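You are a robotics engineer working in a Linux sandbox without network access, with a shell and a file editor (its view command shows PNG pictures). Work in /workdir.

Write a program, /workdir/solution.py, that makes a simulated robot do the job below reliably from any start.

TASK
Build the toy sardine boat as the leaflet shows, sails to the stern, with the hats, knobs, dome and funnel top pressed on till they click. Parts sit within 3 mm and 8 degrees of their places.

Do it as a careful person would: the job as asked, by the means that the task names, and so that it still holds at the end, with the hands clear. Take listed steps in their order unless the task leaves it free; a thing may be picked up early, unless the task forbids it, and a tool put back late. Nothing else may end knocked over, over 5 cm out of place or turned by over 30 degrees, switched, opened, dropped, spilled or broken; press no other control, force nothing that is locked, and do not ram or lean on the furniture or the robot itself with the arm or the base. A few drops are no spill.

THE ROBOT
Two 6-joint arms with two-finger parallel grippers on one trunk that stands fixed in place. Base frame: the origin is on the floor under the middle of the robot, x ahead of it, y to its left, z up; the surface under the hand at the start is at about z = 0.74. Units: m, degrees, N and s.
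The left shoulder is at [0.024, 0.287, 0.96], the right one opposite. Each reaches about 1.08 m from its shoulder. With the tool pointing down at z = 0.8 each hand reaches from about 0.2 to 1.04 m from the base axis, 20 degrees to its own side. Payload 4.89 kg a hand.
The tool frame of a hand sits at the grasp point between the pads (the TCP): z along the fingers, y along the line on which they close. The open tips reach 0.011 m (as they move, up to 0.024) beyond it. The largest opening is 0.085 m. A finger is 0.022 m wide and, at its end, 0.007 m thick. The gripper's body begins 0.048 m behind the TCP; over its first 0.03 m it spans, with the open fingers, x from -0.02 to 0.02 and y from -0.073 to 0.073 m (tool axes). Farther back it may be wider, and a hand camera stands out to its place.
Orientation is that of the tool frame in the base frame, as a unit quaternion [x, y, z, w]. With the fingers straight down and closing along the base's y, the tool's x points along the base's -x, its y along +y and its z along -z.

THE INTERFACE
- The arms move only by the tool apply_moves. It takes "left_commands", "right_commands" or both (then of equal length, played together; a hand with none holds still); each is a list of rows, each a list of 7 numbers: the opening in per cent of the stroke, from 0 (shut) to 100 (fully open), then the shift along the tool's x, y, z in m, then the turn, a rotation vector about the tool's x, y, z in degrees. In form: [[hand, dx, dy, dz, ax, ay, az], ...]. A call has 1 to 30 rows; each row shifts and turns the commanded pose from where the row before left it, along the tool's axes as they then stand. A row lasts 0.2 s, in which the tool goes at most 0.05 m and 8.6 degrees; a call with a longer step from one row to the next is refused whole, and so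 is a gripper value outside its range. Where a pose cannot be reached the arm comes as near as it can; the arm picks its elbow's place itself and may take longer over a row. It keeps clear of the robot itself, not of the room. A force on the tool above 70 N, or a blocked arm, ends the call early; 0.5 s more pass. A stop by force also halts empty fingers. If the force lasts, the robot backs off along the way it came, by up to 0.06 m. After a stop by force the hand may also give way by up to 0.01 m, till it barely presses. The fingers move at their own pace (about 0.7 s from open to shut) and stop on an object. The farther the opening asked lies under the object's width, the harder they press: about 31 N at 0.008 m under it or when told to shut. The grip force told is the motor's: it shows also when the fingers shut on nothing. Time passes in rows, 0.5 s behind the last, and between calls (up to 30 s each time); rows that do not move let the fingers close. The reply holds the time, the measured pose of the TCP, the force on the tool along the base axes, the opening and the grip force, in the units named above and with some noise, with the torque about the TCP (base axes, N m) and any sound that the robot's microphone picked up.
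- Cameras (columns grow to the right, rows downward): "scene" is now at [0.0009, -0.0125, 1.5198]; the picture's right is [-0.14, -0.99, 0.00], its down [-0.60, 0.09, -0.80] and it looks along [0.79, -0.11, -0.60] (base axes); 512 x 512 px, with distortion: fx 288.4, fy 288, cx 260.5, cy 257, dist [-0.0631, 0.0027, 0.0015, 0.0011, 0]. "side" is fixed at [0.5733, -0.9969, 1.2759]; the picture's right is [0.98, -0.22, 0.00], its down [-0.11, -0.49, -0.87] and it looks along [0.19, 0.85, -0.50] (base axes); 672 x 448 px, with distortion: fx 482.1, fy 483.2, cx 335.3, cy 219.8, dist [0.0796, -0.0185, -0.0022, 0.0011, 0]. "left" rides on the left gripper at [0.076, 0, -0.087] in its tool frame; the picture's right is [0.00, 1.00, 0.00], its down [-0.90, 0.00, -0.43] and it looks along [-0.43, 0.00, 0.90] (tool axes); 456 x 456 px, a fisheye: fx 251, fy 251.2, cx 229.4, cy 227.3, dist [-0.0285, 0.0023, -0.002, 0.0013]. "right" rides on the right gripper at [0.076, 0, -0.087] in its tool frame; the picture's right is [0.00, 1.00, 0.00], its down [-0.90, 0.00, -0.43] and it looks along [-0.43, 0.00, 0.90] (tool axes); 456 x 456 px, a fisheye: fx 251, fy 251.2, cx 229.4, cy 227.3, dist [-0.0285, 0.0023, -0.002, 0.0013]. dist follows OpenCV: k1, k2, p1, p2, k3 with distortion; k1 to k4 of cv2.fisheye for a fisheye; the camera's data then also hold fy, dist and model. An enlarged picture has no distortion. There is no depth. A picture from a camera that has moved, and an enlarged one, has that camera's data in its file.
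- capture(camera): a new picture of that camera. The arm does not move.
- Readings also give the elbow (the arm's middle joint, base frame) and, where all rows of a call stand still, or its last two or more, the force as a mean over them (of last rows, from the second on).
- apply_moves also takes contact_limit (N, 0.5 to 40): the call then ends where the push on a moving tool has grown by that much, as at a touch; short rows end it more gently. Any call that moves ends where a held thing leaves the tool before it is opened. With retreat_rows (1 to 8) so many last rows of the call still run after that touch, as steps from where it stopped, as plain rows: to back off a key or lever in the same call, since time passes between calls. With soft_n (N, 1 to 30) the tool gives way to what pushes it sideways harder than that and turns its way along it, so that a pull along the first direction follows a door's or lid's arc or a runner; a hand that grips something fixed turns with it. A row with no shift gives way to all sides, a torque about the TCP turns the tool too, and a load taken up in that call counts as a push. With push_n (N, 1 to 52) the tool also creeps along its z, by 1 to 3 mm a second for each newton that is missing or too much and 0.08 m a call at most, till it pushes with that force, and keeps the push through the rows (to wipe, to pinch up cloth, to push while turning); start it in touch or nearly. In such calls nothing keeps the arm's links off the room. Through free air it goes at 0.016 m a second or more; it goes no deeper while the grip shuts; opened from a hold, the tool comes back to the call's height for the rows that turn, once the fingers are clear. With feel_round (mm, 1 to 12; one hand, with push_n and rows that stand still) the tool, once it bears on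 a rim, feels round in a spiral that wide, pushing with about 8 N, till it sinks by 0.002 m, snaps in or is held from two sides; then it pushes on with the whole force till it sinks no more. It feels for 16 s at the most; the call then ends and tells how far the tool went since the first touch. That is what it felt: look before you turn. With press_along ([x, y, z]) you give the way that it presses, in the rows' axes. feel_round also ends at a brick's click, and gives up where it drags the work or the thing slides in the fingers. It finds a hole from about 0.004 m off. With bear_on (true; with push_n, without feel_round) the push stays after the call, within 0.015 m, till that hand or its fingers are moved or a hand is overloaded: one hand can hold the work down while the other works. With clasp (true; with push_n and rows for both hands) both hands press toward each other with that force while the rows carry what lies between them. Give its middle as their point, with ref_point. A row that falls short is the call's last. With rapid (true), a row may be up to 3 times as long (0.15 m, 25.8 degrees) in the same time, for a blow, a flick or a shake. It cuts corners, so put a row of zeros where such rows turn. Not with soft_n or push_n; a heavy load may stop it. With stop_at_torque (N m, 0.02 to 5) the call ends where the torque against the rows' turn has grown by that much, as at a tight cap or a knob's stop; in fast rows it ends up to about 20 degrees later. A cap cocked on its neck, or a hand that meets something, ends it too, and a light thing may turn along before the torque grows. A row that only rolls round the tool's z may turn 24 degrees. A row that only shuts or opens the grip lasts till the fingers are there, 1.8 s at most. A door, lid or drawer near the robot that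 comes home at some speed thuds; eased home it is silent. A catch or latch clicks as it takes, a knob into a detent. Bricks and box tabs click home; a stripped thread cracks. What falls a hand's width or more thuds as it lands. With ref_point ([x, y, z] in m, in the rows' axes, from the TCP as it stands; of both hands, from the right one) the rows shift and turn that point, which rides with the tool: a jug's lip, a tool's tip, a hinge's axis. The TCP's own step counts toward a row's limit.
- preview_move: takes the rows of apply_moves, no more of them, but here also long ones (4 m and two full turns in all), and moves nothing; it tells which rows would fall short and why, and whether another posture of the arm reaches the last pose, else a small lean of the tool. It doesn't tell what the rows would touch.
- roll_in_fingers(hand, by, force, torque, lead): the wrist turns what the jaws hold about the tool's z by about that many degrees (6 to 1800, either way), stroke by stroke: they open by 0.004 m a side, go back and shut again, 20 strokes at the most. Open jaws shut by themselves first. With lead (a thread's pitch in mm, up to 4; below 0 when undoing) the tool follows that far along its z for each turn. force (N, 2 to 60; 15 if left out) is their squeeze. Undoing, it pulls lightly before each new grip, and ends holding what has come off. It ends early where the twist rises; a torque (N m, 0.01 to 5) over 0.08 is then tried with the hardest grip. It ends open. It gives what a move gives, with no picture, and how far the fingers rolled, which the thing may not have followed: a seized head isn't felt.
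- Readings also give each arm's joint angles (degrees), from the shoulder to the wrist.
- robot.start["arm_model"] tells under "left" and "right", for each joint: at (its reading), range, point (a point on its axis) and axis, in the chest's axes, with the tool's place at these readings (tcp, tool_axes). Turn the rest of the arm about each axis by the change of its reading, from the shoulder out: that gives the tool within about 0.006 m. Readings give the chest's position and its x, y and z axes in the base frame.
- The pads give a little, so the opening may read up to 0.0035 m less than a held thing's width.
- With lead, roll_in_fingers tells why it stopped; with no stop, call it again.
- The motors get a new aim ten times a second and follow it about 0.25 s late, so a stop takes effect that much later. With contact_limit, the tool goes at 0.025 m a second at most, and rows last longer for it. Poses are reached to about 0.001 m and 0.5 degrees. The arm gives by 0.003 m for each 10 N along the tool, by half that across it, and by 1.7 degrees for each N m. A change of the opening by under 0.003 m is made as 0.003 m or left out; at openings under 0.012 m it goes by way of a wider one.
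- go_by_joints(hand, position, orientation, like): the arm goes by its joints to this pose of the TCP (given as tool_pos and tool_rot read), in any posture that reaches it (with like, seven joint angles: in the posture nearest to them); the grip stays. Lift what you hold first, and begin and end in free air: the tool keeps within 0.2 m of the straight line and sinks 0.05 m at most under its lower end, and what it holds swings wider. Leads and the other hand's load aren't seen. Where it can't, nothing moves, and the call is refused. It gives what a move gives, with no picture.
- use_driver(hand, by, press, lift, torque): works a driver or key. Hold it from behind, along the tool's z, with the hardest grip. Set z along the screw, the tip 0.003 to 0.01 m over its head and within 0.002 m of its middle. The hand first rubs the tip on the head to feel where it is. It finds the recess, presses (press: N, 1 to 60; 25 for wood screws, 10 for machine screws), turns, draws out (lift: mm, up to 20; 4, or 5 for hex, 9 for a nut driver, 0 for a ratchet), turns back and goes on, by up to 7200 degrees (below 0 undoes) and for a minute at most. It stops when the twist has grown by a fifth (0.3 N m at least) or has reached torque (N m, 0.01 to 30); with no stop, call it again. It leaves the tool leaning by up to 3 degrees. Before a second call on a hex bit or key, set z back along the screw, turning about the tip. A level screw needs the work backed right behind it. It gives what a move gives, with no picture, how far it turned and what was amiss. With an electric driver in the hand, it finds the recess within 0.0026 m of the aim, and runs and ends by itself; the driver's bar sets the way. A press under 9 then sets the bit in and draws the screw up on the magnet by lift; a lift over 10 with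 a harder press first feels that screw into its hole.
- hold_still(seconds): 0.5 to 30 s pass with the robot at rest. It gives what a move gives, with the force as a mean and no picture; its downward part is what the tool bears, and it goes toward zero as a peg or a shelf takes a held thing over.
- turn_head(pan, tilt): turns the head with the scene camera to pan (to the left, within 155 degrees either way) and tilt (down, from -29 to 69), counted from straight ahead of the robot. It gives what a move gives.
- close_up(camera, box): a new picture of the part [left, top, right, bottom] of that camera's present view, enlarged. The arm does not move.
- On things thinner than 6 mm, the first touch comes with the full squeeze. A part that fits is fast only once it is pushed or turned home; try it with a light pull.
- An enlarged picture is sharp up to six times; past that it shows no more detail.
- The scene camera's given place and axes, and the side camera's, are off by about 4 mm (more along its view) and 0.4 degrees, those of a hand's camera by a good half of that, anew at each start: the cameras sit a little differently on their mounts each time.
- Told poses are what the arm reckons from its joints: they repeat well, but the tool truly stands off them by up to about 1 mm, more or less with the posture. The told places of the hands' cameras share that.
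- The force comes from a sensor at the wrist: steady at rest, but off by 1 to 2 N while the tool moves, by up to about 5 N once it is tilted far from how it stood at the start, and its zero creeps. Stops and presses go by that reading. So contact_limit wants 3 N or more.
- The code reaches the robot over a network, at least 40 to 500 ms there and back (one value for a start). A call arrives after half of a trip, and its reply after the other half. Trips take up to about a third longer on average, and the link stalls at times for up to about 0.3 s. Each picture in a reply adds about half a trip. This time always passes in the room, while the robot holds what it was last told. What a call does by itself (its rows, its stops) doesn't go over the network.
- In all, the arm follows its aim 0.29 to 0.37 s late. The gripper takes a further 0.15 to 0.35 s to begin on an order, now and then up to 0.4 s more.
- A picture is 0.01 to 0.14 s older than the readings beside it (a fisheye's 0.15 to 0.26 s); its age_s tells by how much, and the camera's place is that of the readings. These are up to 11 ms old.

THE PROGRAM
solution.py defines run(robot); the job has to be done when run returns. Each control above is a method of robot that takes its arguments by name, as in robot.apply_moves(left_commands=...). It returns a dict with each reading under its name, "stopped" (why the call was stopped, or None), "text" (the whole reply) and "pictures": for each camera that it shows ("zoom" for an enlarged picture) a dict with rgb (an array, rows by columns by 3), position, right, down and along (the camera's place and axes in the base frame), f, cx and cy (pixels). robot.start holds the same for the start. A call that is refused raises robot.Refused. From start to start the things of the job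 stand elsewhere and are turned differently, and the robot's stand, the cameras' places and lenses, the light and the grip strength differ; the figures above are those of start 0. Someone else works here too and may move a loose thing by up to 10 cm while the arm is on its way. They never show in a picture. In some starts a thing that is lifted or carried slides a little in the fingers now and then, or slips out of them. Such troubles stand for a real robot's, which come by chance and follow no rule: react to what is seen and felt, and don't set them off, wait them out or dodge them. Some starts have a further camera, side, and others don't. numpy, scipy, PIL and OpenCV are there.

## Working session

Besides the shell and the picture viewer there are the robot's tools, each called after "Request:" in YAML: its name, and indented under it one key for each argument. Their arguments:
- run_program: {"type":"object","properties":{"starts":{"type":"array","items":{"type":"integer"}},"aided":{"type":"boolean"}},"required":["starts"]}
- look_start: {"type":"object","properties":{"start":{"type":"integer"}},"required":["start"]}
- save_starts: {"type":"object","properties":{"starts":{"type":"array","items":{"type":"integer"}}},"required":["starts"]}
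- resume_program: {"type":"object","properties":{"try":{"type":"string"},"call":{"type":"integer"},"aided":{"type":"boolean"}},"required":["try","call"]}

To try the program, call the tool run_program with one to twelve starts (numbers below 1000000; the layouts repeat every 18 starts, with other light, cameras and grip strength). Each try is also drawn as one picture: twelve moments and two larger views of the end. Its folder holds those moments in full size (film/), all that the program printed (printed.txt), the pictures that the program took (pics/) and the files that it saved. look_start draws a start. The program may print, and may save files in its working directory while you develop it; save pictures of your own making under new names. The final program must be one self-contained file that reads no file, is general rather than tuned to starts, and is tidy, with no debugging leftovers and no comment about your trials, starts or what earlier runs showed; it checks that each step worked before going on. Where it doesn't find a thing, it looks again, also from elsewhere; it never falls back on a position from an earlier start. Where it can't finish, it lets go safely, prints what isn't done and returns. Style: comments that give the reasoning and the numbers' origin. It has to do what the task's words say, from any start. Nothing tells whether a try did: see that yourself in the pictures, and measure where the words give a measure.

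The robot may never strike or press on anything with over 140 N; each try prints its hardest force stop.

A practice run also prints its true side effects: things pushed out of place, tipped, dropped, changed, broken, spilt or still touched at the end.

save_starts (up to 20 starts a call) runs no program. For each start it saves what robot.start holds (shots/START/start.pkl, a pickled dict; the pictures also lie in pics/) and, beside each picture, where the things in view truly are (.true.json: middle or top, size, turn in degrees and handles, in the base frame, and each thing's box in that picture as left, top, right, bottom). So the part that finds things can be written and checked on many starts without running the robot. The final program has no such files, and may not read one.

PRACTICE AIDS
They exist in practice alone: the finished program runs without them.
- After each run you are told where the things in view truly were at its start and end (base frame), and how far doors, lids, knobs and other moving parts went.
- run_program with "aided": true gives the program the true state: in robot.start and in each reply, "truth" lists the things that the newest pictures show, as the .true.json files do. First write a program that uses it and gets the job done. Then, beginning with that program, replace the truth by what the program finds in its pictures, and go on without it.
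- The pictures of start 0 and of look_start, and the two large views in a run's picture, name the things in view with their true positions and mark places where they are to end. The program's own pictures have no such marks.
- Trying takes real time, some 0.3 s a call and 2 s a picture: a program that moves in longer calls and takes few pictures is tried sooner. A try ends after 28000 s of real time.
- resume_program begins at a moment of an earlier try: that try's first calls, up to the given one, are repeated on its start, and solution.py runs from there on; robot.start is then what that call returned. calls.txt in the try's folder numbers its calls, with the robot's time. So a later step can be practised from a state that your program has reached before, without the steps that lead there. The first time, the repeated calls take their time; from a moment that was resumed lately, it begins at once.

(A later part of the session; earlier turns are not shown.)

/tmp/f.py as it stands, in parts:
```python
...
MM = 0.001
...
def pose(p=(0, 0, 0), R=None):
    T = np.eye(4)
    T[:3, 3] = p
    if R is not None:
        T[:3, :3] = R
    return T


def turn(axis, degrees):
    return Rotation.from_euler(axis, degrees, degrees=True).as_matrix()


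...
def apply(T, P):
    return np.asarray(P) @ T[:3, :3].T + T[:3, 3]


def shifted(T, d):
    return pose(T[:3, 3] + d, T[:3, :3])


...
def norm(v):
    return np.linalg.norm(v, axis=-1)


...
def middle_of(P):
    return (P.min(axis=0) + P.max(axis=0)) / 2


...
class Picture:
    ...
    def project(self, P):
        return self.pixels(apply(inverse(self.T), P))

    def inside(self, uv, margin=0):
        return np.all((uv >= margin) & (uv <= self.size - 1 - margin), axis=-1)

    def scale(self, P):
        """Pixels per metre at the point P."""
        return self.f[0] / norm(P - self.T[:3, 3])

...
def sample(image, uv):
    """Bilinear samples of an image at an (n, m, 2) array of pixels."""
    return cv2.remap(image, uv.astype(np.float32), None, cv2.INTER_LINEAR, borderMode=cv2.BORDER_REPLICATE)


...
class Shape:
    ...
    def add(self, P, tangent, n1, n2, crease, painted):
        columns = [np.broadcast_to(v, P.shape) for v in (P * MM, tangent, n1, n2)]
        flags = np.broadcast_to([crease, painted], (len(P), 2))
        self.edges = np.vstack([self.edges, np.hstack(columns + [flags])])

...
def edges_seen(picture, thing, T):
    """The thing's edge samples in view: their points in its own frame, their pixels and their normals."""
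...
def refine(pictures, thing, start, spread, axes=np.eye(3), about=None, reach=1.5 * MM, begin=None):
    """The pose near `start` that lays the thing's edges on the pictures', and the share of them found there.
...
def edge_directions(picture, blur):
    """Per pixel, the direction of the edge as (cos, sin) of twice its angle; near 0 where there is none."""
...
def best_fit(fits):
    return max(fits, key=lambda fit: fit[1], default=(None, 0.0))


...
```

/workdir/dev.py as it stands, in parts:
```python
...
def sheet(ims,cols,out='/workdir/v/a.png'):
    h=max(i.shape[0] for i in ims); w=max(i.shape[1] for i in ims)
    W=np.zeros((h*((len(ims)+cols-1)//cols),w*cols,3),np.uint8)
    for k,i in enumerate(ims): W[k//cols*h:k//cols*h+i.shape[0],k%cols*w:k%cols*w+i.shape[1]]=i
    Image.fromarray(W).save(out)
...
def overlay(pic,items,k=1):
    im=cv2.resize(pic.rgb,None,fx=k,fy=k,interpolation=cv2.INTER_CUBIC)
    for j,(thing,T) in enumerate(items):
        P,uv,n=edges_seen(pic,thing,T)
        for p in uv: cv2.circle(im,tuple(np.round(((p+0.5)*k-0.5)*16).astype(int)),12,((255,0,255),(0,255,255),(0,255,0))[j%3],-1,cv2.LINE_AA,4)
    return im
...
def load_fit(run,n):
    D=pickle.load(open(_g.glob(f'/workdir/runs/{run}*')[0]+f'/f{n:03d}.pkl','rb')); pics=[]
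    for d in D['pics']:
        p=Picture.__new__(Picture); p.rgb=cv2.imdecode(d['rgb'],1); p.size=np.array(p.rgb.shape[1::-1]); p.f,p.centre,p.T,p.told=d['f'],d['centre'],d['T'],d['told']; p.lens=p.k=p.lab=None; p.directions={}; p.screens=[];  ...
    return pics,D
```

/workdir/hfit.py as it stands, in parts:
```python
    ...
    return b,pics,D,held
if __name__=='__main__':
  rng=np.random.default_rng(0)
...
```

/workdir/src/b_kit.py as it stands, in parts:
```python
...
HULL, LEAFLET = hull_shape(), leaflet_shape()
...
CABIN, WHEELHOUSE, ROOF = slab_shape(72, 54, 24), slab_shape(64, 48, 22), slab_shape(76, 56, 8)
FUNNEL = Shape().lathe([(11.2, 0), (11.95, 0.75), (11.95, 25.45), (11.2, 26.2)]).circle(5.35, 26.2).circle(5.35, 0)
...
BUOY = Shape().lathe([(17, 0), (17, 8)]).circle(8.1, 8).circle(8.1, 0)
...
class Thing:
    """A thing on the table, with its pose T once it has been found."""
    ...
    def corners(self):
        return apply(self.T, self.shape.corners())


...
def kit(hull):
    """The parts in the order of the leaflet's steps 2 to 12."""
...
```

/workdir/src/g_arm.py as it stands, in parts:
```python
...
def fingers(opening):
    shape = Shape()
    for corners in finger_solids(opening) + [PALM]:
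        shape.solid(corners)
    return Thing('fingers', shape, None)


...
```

View /workdir/runs/023_start209/f080.jpg

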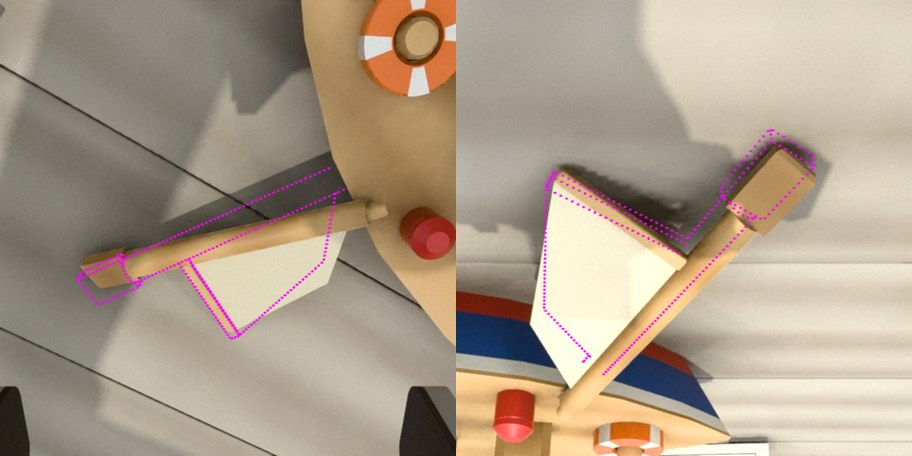

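View /workdir/runs/023_start209/film.png

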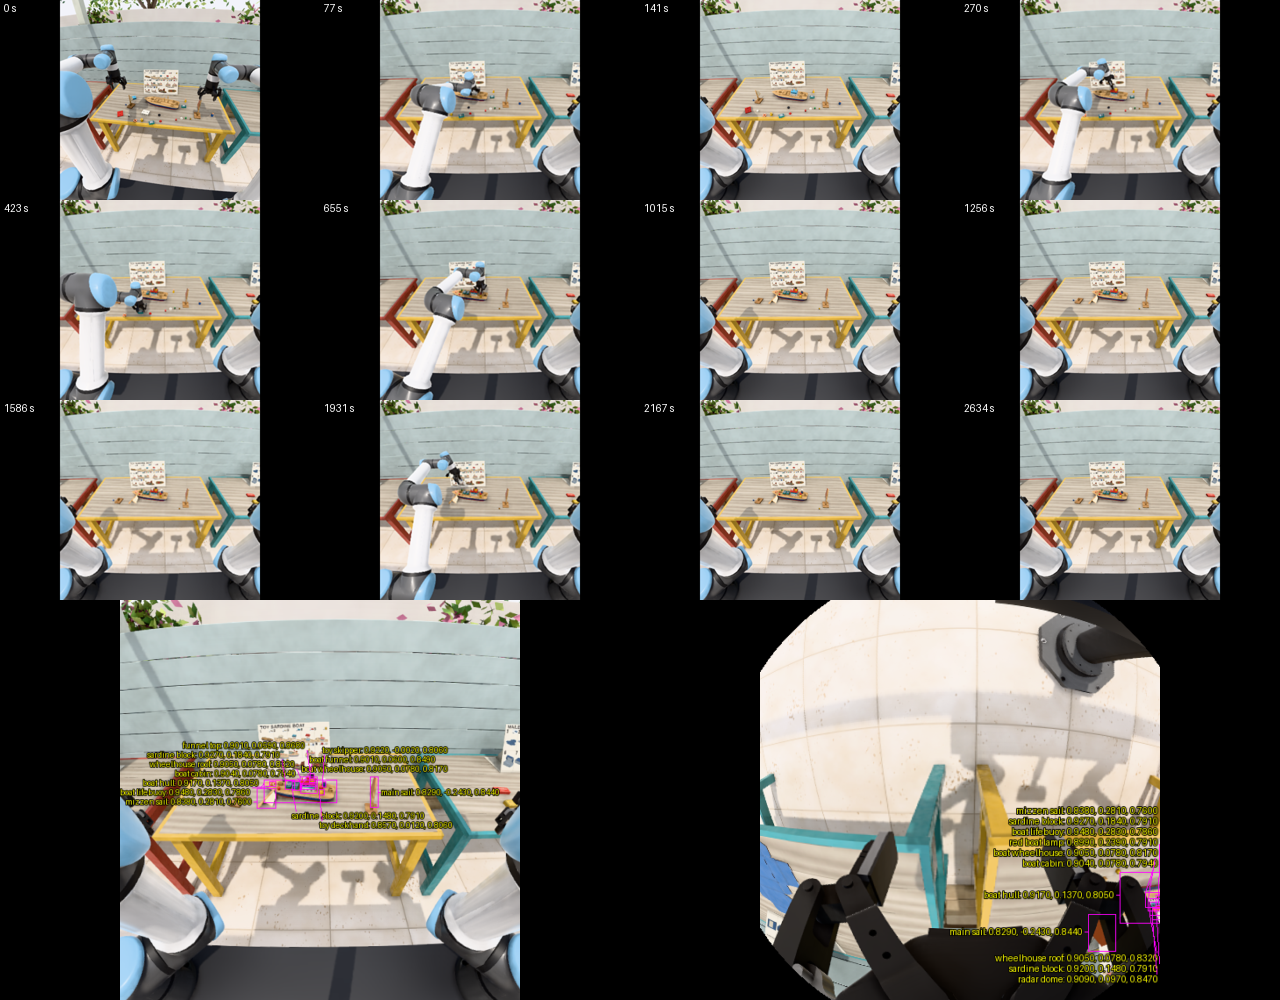

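```bash
cd /workdir; for s in 200 213 217; do echo "-- $s"; grep -v "^     " runs/023_start$s/log.txt | cut -c1-170 | grep -v "^found\|locate boat\|^survey" | grep -B2 -A4 SETBACK; done; echo "-- 215"; grep -v "^     " runs/023_start215/log.txt | cut -c1-170 | sed -n '/== main sail/,$p' | grep -v "^found\|^survey" | head -50; grep -h "^end" runs/023*/log.txt
```

```text
-- 200
 pick funnel top left (0, 25, 2, 0, 0) tw 0 pitch -0 at [654.5 490.2 740. ] call 136
   locate funnel top s=0.00 d= [0. 0. 0. 0. 0. 0.] f029
SETBACK the funnel top is not where it was seen call 138
== funnel top call 146 t=642
   examine funnel top at [676.2 435.4 740. ] axis [ 0. -0.  1.] tilt 0 s=0.77 f032
 pick funnel top left (0, 25, 2, 0, 0) tw 0 pitch -0 at [676.2 435.4 740. ] call 151
   locate funnel top s=0.97 d= [ 0.3  0.   0.4  0.  -0.   0.5] f033
-- 213
 pick lifebuoy right (0, 34, 1.5, 0, 0) tw 0 pitch -15 at [761.  -74.1 740. ] call 172
   locate lifebuoy s=0.07 d= [ 1.9  0.9  0.1 -0.  -0.   0. ] f038
SETBACK the lifebuoy is not where it was seen call 176
== lifebuoy call 184 t=724
   examine lifebuoy at [ 822.9 -117.9  740. ] axis [ 0. -0.  1.] tilt 0 s=0.67 f041
 pick lifebuoy right (0, 34, 1.5, 0, 0) tw 0 pitch 15 at [ 822.9 -117.9  740. ] call 189
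   locate lifebuoy s=0.73 d= [-0.2 -1.5  0.7  0.  -0.   0.3] f042
-- 217
 pick cabin left (90, 72, 8, 0, 0) tw 0 pitch 35 at [709.1 330.8 740. ] call 18
   locate cabin s=0.06 d= [-2.5 -8.5  0.  -0.  -0.  -4. ] f003
SETBACK the cabin is not where it was seen call 21
== cabin call 29 t=373
   examine cabin at [723.9 236.1 740. ] axis [0. 0. 1.] tilt 0 s=0.90 f006
 pick cabin right (90, 72, 8, 0, 0) tw 0 pitch 25 at [723.9 236.1 740. ] call 35
   locate cabin s=0.80 d= [ 2.6  0.9 -0.3  0.  -0.1  0. ] f007
-- 215
== main sail call 311 t=1117
 pick main sail right (180, 10, 155, 0, 0) tw 0 pitch -2 at [ 886.4 -314.6  751.9] call 311
   locate main sail's holder s=0.69 d= [-1.6 -1.  -1.2 -0.   0.   0. ] f073
   locate main sail s=0.69 d= [-0.4  0.1  0.2  0.2  2.   0. ] f074
 put on main sail's holder call 321
   refine main sail s=0.72 d= [ 0.3  0.2  0.2  0.1 -0.2  0. ] f075
   locate main sail's holder s=0.91 d= [-0.2 -0.2  0.2  0.1 -0.2 -0. ] f076
== main sail call 329 t=1163
 pick main sail right (285, 10, 173.5, 0, 0) tw 0 pitch 35 at [ 884.8 -315.8  751.1] call 329
   locate main sail's holder s=0.89 d= [ 0.4 -0.4 -0.4 -0.   0.   0.3] f077
   locate main sail s=0.75 d= [-0.2  0.2  0.8  0.8 -0.9 -0.3] f078
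 put on hull call 337
   refine main sail s=0.43 d= [ 2.6  3.1 -1.3  1.1 -1.  -1.8] f079
   refine main sail s=0.37 d= [-0.   2.5 -3.6  1.  -1.2 -0.8] f080
   refine main sail s=0.44 d= [ 1.2  3.  -1.5  1.  -0.1 -1.4] f081
   refine main sail s=0.42 d= [-3.3  1.9 -6.1  1.  -1.1  0.3] f082
SETBACK the main sail is not seen in the fingers call 340
 put on main sail's holder call 341
   refine main sail s=0.51 d= [ 4.4 -0.3 -1.1 -0.2 -1.5 -2.3] f083
   refine main sail s=0.43 d= [ 2.4  1.3 -3.4 -0.4 -1.6 -1.5] f084
   refine main sail s=0.36 d= [-3.6  7.2 -3.   4.4  3.3  0.1] f085
   refine main sail s=0.36 d= [-4.   7.5 -1.9  3.8  2.7 -0.7] f086
   locate main sail's holder s=0.88 d= [ 0.4  0.5 -0.   0.1  0.4 -0.1] f087
   refine main sail s=0.67 d= [ 0.2  2.1  0.8  0.7  0.1 -2.4] f088
   refine main sail s=0.48 d= [0.1 2.2 0.1 0.8 0.1 0. ] f089
   refine main sail s=0.49 d= [ 0.2  2.1  0.   0.7 -0.   0. ] f090
   refine main sail s=0.75 d= [ 0.2  1.9  0.2  0.4 -0.2 -2.1] f091
   locate main sail's holder s=0.89 d= [-0.   0.2  0.1  0.   0.  -0.1] f092
   locate boat s=0.81 d= [ 0.3  0.4  0.   0.   0.  -0. ] f093
== main sail call 368 t=1499
   examine main sail at [ 886.3 -315.2  752. ] axis [0. 0. 1.] tilt 0 s=0.45 f095
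 pick main sail right (285, 10, 173.5, 0, 0) tw 0 pitch 35 at [ 886.3 -315.2  752. ] call 374
   locate main sail's holder s=0.92 d= [-1.9 -1.2 -1.  -0.   0.  -0.1] f096
   locate main sail s=0.70 d= [-0.1  0.3  0.7  0.2 -1.4 -0.2] f097
 put on hull call 382
   refine main sail s=0.72 d= [-0.2  1.   0.4  0.3  0.1  0.1] f098
   locate boat s=0.73 d= [-2.1 -1.   0.  -0.   0.1 -0. ] f099
   locate main sail s=0.67 d= [ 0.1  0.2  0.1  1.3 -0.7 -0.1] f100
== blue knob call 391 t=1577
 pick blue knob left (0, 15, 1.5, 0, 0) tw 0 pitch 15 at [701.5 349.7 740. ] call 391
   locate blue knob s=0.90 d= [-0.  -0.2 -0.2 -0.   0.  -0.5] f101
 put on mizzen sail call 399
   refine blue knob s=0.89 d= [ 0.1 -0.  -0.  -0.4 -0.4 -0. ] f102
   locate mizzen sail s=0.81 d= [ 1.5  0.7  0.   1.3 -0.1  0.3] f103
   locate blue knob s=1.00 d= [ 0.2  0.9 -0.5 -0.8 -0.7 -0.1] f104
 top blue knob sunk 2.5 click True pitch 25 (1,)
== gold knob call 422 t=1665
 pick gold knob left (0, 15, 1.5, 0, 0) tw 0 pitch 0 at [ 693.4 -201.5  740. ] call 422
   locate gold knob s=0.01 d= [ 0.6 -0.9  0.   0.   0.   0. ] f105
SETBACK the gold knob is not where it was seen call 424
end 415 1371
end 469 1619
end 280 1936
end 552 6086
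end 384 1325
end 414 1395
end 379 1186
end 464 1765
end 381 1199
end 429 1465
```

```bash
cd /workdir; cat dev.py; grep -h "SETBACK.*slipped\|STOP" runs/019*/log.txt runs/020*/log.txt | cut -c1-200; ls runs | tail -30 | tr '\n' ' '; du -sh runs; df -h . | tail -1
```

```text
import glob as _g
for _f in sorted(_g.glob('/workdir/src/[a-y]_*.py')): exec(compile(open(_f).read(),_f,'exec'))
from PIL import Image
import pickle, json, time, sys
np.set_printoptions(precision=2,suppress=True,linewidth=170)
def sheet(ims,cols,out='/workdir/v/a.png'):
    h=max(i.shape[0] for i in ims); w=max(i.shape[1] for i in ims)
    W=np.zeros((h*((len(ims)+cols-1)//cols),w*cols,3),np.uint8)
    for k,i in enumerate(ims): W[k//cols*h:k//cols*h+i.shape[0],k%cols*w:k%cols*w+i.shape[1]]=i
    Image.fromarray(W).save(out)
NAMES={'boat cabin':'cabin','boat wheelhouse':'wheelhouse','wheelhouse roof':'roof','boat funnel':'funnel','red boat lamp':'red lamp','green boat lamp':'green lamp','boat lifebuoy':'lifebuoy','toy skipper':'skipper','toy deckhand':'deckhand'}
def truth(s):
    th={}
    for f in _g.glob(f'/workdir/shots/{s%18}/pics/*.true.json'):
        for t in json.load(open(f))['things']: th[(t['name'],tuple(t['centre']))]=t
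    hull=Thing('hull',HULL,'wood',360); parts=kit(hull); by={p.name:p for p in parts}; blocks=['aft sardine block','fore sardine block']
    for t in th.values():
        n=NAMES.get(t['name'],t['name']); T=level(*t['centre'][:2],TABLE,t['yaw'])
        if n=='boat hull': hull.T=shifted(T,(0,0,.042)); continue
        if n=='sardine block': n=blocks.pop(0)
        p=by[n]
        if p.holder: p.holder.T=T@pose((0.0243 if 'miz' in n else .0502,0,0)); T=shifted(p.holder.T,(0,0,PLATE))
        p.T=T
    return hull,parts
def overlay(pic,items,k=1):
    im=cv2.resize(pic.rgb,None,fx=k,fy=k,interpolation=cv2.INTER_CUBIC)
    for j,(thing,T) in enumerate(items):
        P,uv,n=edges_seen(pic,thing,T)
        for p in uv: cv2.circle(im,tuple(np.round(((p+0.5)*k-0.5)*16).astype(int)),12,((255,0,255),(0,255,255),(0,255,0))[j%3],-1,cv2.LINE_AA,4)
    return im
D6=np.array([1e3,1e3,1e3,57.296,57.296,57.296])
def load_state(path):
    S=pickle.load(open(path,'rb')); b=Job.__new__(Job); b.arms={}; b.hull,b.leaflet=Thing('hull',HULL,'wood',360),Thing('leaflet',LEAFLET,None); b.parts=kit(b.hull); b.sails=[p for p in b.parts if p.holder]
    for t in [b.hull,b.leaflet,*b.parts,*(s.holder for s in b.sails)]: t.T=S['T'].get(t.name) if 'T' in S else S.get(t.name)
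    for p in b.parts: p.placed=p.name in S.get('placed',())
    b.top=S["top"]; b.head_correction=S.get("head"); b.by={p.name:p for p in b.parts}; return b
def load_fit(run,n):
    D=pickle.load(open(_g.glob(f'/workdir/runs/{run}*')[0]+f'/f{n:03d}.pkl','rb')); pics=[]
    for d in D['pics']:
        p=Picture.__new__(Picture); p.rgb=cv2.imdecode(d['rgb'],1); p.size=np.array(p.rgb.shape[1::-1]); p.f,p.centre,p.T,p.told=d['f'],d['centre'],d['T'],d['told']; p.lens=p.k=p.lab=None; p.directions={}; p.screens=[]; p.named=d['screens']; pics.append(p)
    return pics,D
     STOP stopped in row 5 (left hand): the held thing left the tool; the commanded pose is now the measured one call 24 open 0.0 0.0853 [0.7509, 0.5314, 0.9171] [0.4201, -0.5998, 0.9998]
SETBACK the cabin has slipped call 24
     STOP stopped in row 9 (left hand): the held thing left the tool; the commanded pose is now the measured one call 433 open 0.0 0.0149 [0.9395, 0.3809, 1.0275] [0.4206, -0.6005, 0.9999]
SETBACK the blue knob has slipped call 433
     STOP stopped in row 28 (left hand): the held thing left the tool; the commanded pose is now the measured one call 29 open 0.0 0.0149 [0.6683, 0.1254, 0.7846] [0.4203, -0.6006, 1.0002]
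SETBACK the blue knob has slipped call 29
015_start13 016_start13 017_start13 017_start6 018_start6 019_start200 019_start201 019_start202 019_start203 019_start204 019_start205 019_start206 019_start207 019_start208 019_start209 019_start210 019_start211 020_start205 021_start205 022_start205 023_start200 023_start205 023_start207 023_start209 023_start212 023_start213 023_start214 023_start215 023_start216 023_start217 2.3G	runs
/dev/vda        252G  3.8G   78G   5% /
```

```bash
cd /workdir; python3 -c "
from dev import *
ims=[np.array(Image.open(f'runs/023_start215/f{n:03d}.jpg')) for n in (79,91)]
sheet(ims,1)"; sed -n '/call 329 t/,/call 340/p' runs/023_start215/log.txt | cut -c1-150 | head -20
```

```text
== main sail call 329 t=1163
 pick main sail right (285, 10, 173.5, 0, 0) tw 0 pitch 35 at [ 884.8 -315.8  751.1] call 329
   locate main sail's holder s=0.89 d= [ 0.4 -0.4 -0.4 -0.   0.   0.3] f077
   locate main sail s=0.75 d= [-0.2  0.2  0.8  0.8 -0.9 -0.3] f078
     r n=7 [4]  z=951.3 short [-0.6 -0.3  0. ] F [ 1.5 -0.4  1. ] open 20.6
     r n=2   z=951.3 short [-0.4 -0.3  0. ] F [ 1.5 -0.2  1. ] open 10.1
 put on hull call 337
   refine main sail s=0.43 d= [ 2.6  3.1 -1.3  1.1 -1.  -1.8] f079
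   refine main sail s=0.37 d= [-0.   2.5 -3.6  1.  -1.2 -0.8] f080
   refine main sail s=0.44 d= [ 1.2  3.  -1.5  1.  -0.1 -1.4] f081
   refine main sail s=0.42 d= [-3.3  1.9 -6.1  1.  -1.1  0.3] f082
SETBACK the main sail is not seen in the fingers call 340
```

View /workdir/v/a.png

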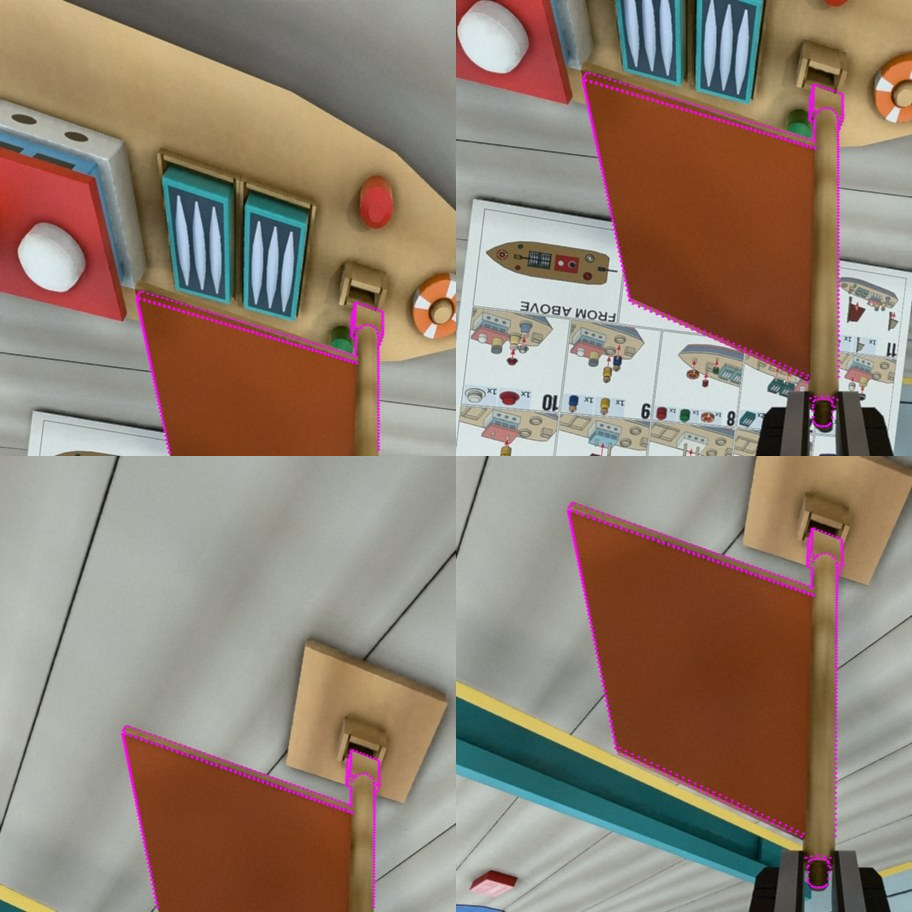

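```bash
cd /workdir; cat >> dev.py <<'EOF'
def world():
    hull=Thing('hull',HULL,'wood',360); parts=kit(hull)
    by={t.name:t for t in [hull,Thing('leaflet',LEAFLET,None),*parts,*(p.holder for p in parts if p.holder)]}
    return by
def load_full(run,n,opening=85):
    pics,D=load_fit(run,n); by=world()
    for p in pics:
        p.screens=[(fingers(opening) if nm=='fingers' else by[nm],T) for nm,T in p.named if nm=='fingers' or nm in by]
        for t,T in p.screens: t.T=T
    part=by[D['name']]; part.T=D['prior']
    return pics,part,by,D
EOF
cat > t9.py <<'EOF'
from dev import *
def orientations(thing, step):
    """Rotations some `step` degrees apart, for every way in which a thing can lie."""
    count = int(41253 / step ** 2)  # square degrees on a sphere
    tilts = np.degrees(np.arccos(np.linspace(1, -1, count)))
    return [turn('z', 137.5 * i) @ turn('y', tilt) @ turn('z', spin) for i, tilt in enumerate(tilts)
            for spin in range(0, thing.period or 1, step) if tilt <= 90 or not thing.flips]

def tumble(pictures, thing, reach, step, count=24):
    middle = middle_of(thing.shape.corners()); centre = apply(thing.T, middle)
    n = int(reach / step)
    shifts = np.stack(np.meshgrid(*[np.arange(-n, n + 1) * step] * 3), axis=-1).reshape(-1, 3)
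    shifts = shifts[norm(shifts) <= reach]
    half = int(norm(thing.shape.corners() - middle).max() * 1.3 / step) + 1
    views = []
    for picture in pictures:
        cell, origin = step * picture.scale(centre), picture.project(centre)
        span = np.arange(-half - n, half + n + 1) * cell
        uv = origin + np.stack(np.meshgrid(span, span), axis=-1)
        field = sample(edge_directions(picture, float(max(1, np.round(BL * cell)))), uv) * picture.inside(uv)[..., None]
        col, row = np.clip(np.round((picture.project(centre + shifts) - origin) / cell).astype(int) + n, 0, 2 * n).T
        bare = copy.copy(picture); bare.screens = []
        views.append((bare, cell, origin, field.astype(np.float32), row * (2 * n + 1) + col))
    found = []
    for R in orientations(thing, 12):
        T, score = pose(centre - R @ middle, R), 0
        for picture, cell, origin, field, lookup in views:
            _, uv, normals = edges_seen(picture, thing, T)
            nx, ny = normals.T
            template = np.zeros((2 * half + 1, 2 * half + 1, 2), np.float32)
            col, row = np.clip(np.round((uv - origin) / cell).astype(int) + half, 0, 2 * half).T
            np.add.at(template, (row, col), np.column_stack([nx * nx - ny * ny, 2 * nx * ny]) / max(len(uv), 1))
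            score = score + cv2.matchTemplate(field, template, cv2.TM_CCORR).ravel()[lookup]
        found.append((score.max() / len(views), shifted(T, shifts[score.argmax()])))
    return sorted(found, key=lambda item: -item[0])[:count]
BL=0.8
if __name__=='__main__':
  ims=[]
  for run,n in [('023_start207',18),('023_start209',80),('023_start209',88),('023_start200',32),('023_start213',41),('023_start217',6)]:
    pics,part,by,D=load_full(run,n); part.flips=part.shape in (CABIN,WHEELHOUSE,ROOF,FUNNEL,BUOY)
    size=norm(np.ptp(part.shape.corners(),axis=0)); step=max(1.2*MM,size/35)
    t=time.time(); found=tumble(pics,part,0.02+size/5,step); t1=time.time()-t
    fits=[]
    for s,T in found:
        c=apply(T,middle_of(part.shape.corners()))
        T1,s1=refine(pics,part,T,(8,8,8,12,12,12),about=c,reach=2.5*step)
        T2,s2=refine(pics,part,T1,(3,3,3,4,4,4),about=c,reach=step)
        fits.append((T2,s2))
    T,s=best_fit(fits)
    print(run,n,part.name,f'{t1:.0f}s {time.time()-t:.0f}s',T[:3,3]*1e3,T[:3,2],[round(refine([p],part,T,(0.7,)*6)[1],2) for p in pics]); print('  ',np.array([f[0] for f in found])[:24:3],'\n  ',np.array([f[1] for f in fits]))
    ims+=[overlay(p,[(part,T)]) for p in pics[-2:]]
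  sheet([cv2.resize(i,(330,330),interpolation=cv2.INTER_AREA) for i in ims],4)
EOF
python3 t9.py 2>&1 | sed 's/np.float64//g'
```

```text
023_start207 18 roof 5s 8s [911.87 234.55 787.32] [0.16 0.19 0.97] [(0.83), (0.76)]
   [0.56 0.47 0.41 0.4  0.39 0.37 0.36 0.35] 
   [0.76 0.76 0.76 0.76 0.76 0.76 0.76 0.76 0.76 0.76 0.39 0.76 0.31 0.76 0.41 0.3  0.76 0.76 0.76 0.25 0.27 0.76 0.17 0.27]
023_start209 80 mizzen sail 29s 32s [800.3  339.78 744.85] [ 0.72 -0.61  0.33] [(0.86), (0.81)]
   [0.42 0.39 0.38 0.38 0.37 0.37 0.36 0.36] 
   [0.3  0.24 0.78 0.78 0.78 0.78 0.77 0.14 0.21 0.77 0.14 0.11 0.23 0.77 0.77 0.15 0.22 0.19 0.19 0.29 0.18 0.32 0.19 0.22]
023_start209 88 mizzen sail 29s 32s [800.58 339.55 744.74] [ 0.72 -0.61  0.33] [(0.97), (0.82)]
   [0.44 0.4  0.4  0.39 0.38 0.38 0.37 0.37] 
   [0.19 0.23 0.26 0.26 0.78 0.2  0.2  0.2  0.22 0.21 0.19 0.77 0.28 0.77 0.77 0.3  0.77 0.18 0.78 0.2  0.26 0.23 0.18 0.18]
023_start200 32 funnel top 1s 3s [676.07 435.41 751.28] [ 0.01  0.   -1.  ] [(0.84), (0.93)]
   [0.73 0.66 0.62 0.59 0.57 0.55 0.54 0.53] 
   [0.79 0.79 0.77 0.79 0.78 0.79 0.46 0.47 0.46 0.8  0.77 0.19 0.79 0.8  0.47 0.47 0.86 0.46 0.8  0.81 0.4  0.81 0.82 0.47]
023_start213 41 lifebuoy 0s 3s [ 822.91 -117.93  741.12] [-0.01 -0.01  1.  ] [(0.71), (0.68)]
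   [0.42 0.32 0.31 0.3  0.29 0.28 0.27 0.27] 
   [0.67 0.67 0.22 0.29 0.17 0.31 0.15 0.29 0.23 0.2  0.16 0.17 0.3  0.66 0.17 0.26 0.16 0.25 0.17 0.24 0.23 0.26 0.16 0.17]
023_start217 6 cabin 5s 7s [723.95 236.08 739.27] [-0.  0.  1.] [(0.83), (0.99)]
   [0.57 0.47 0.42 0.4  0.39 0.39 0.37 0.36] 
   [0.9  0.9  0.9  0.9  0.39 0.44 0.9  0.36 0.9  0.9  0.22 0.9  0.43 0.28 0.43 0.3  0.3  0.9  0.9  0.9  0.89 0.22 0.22 0.9 ]
```

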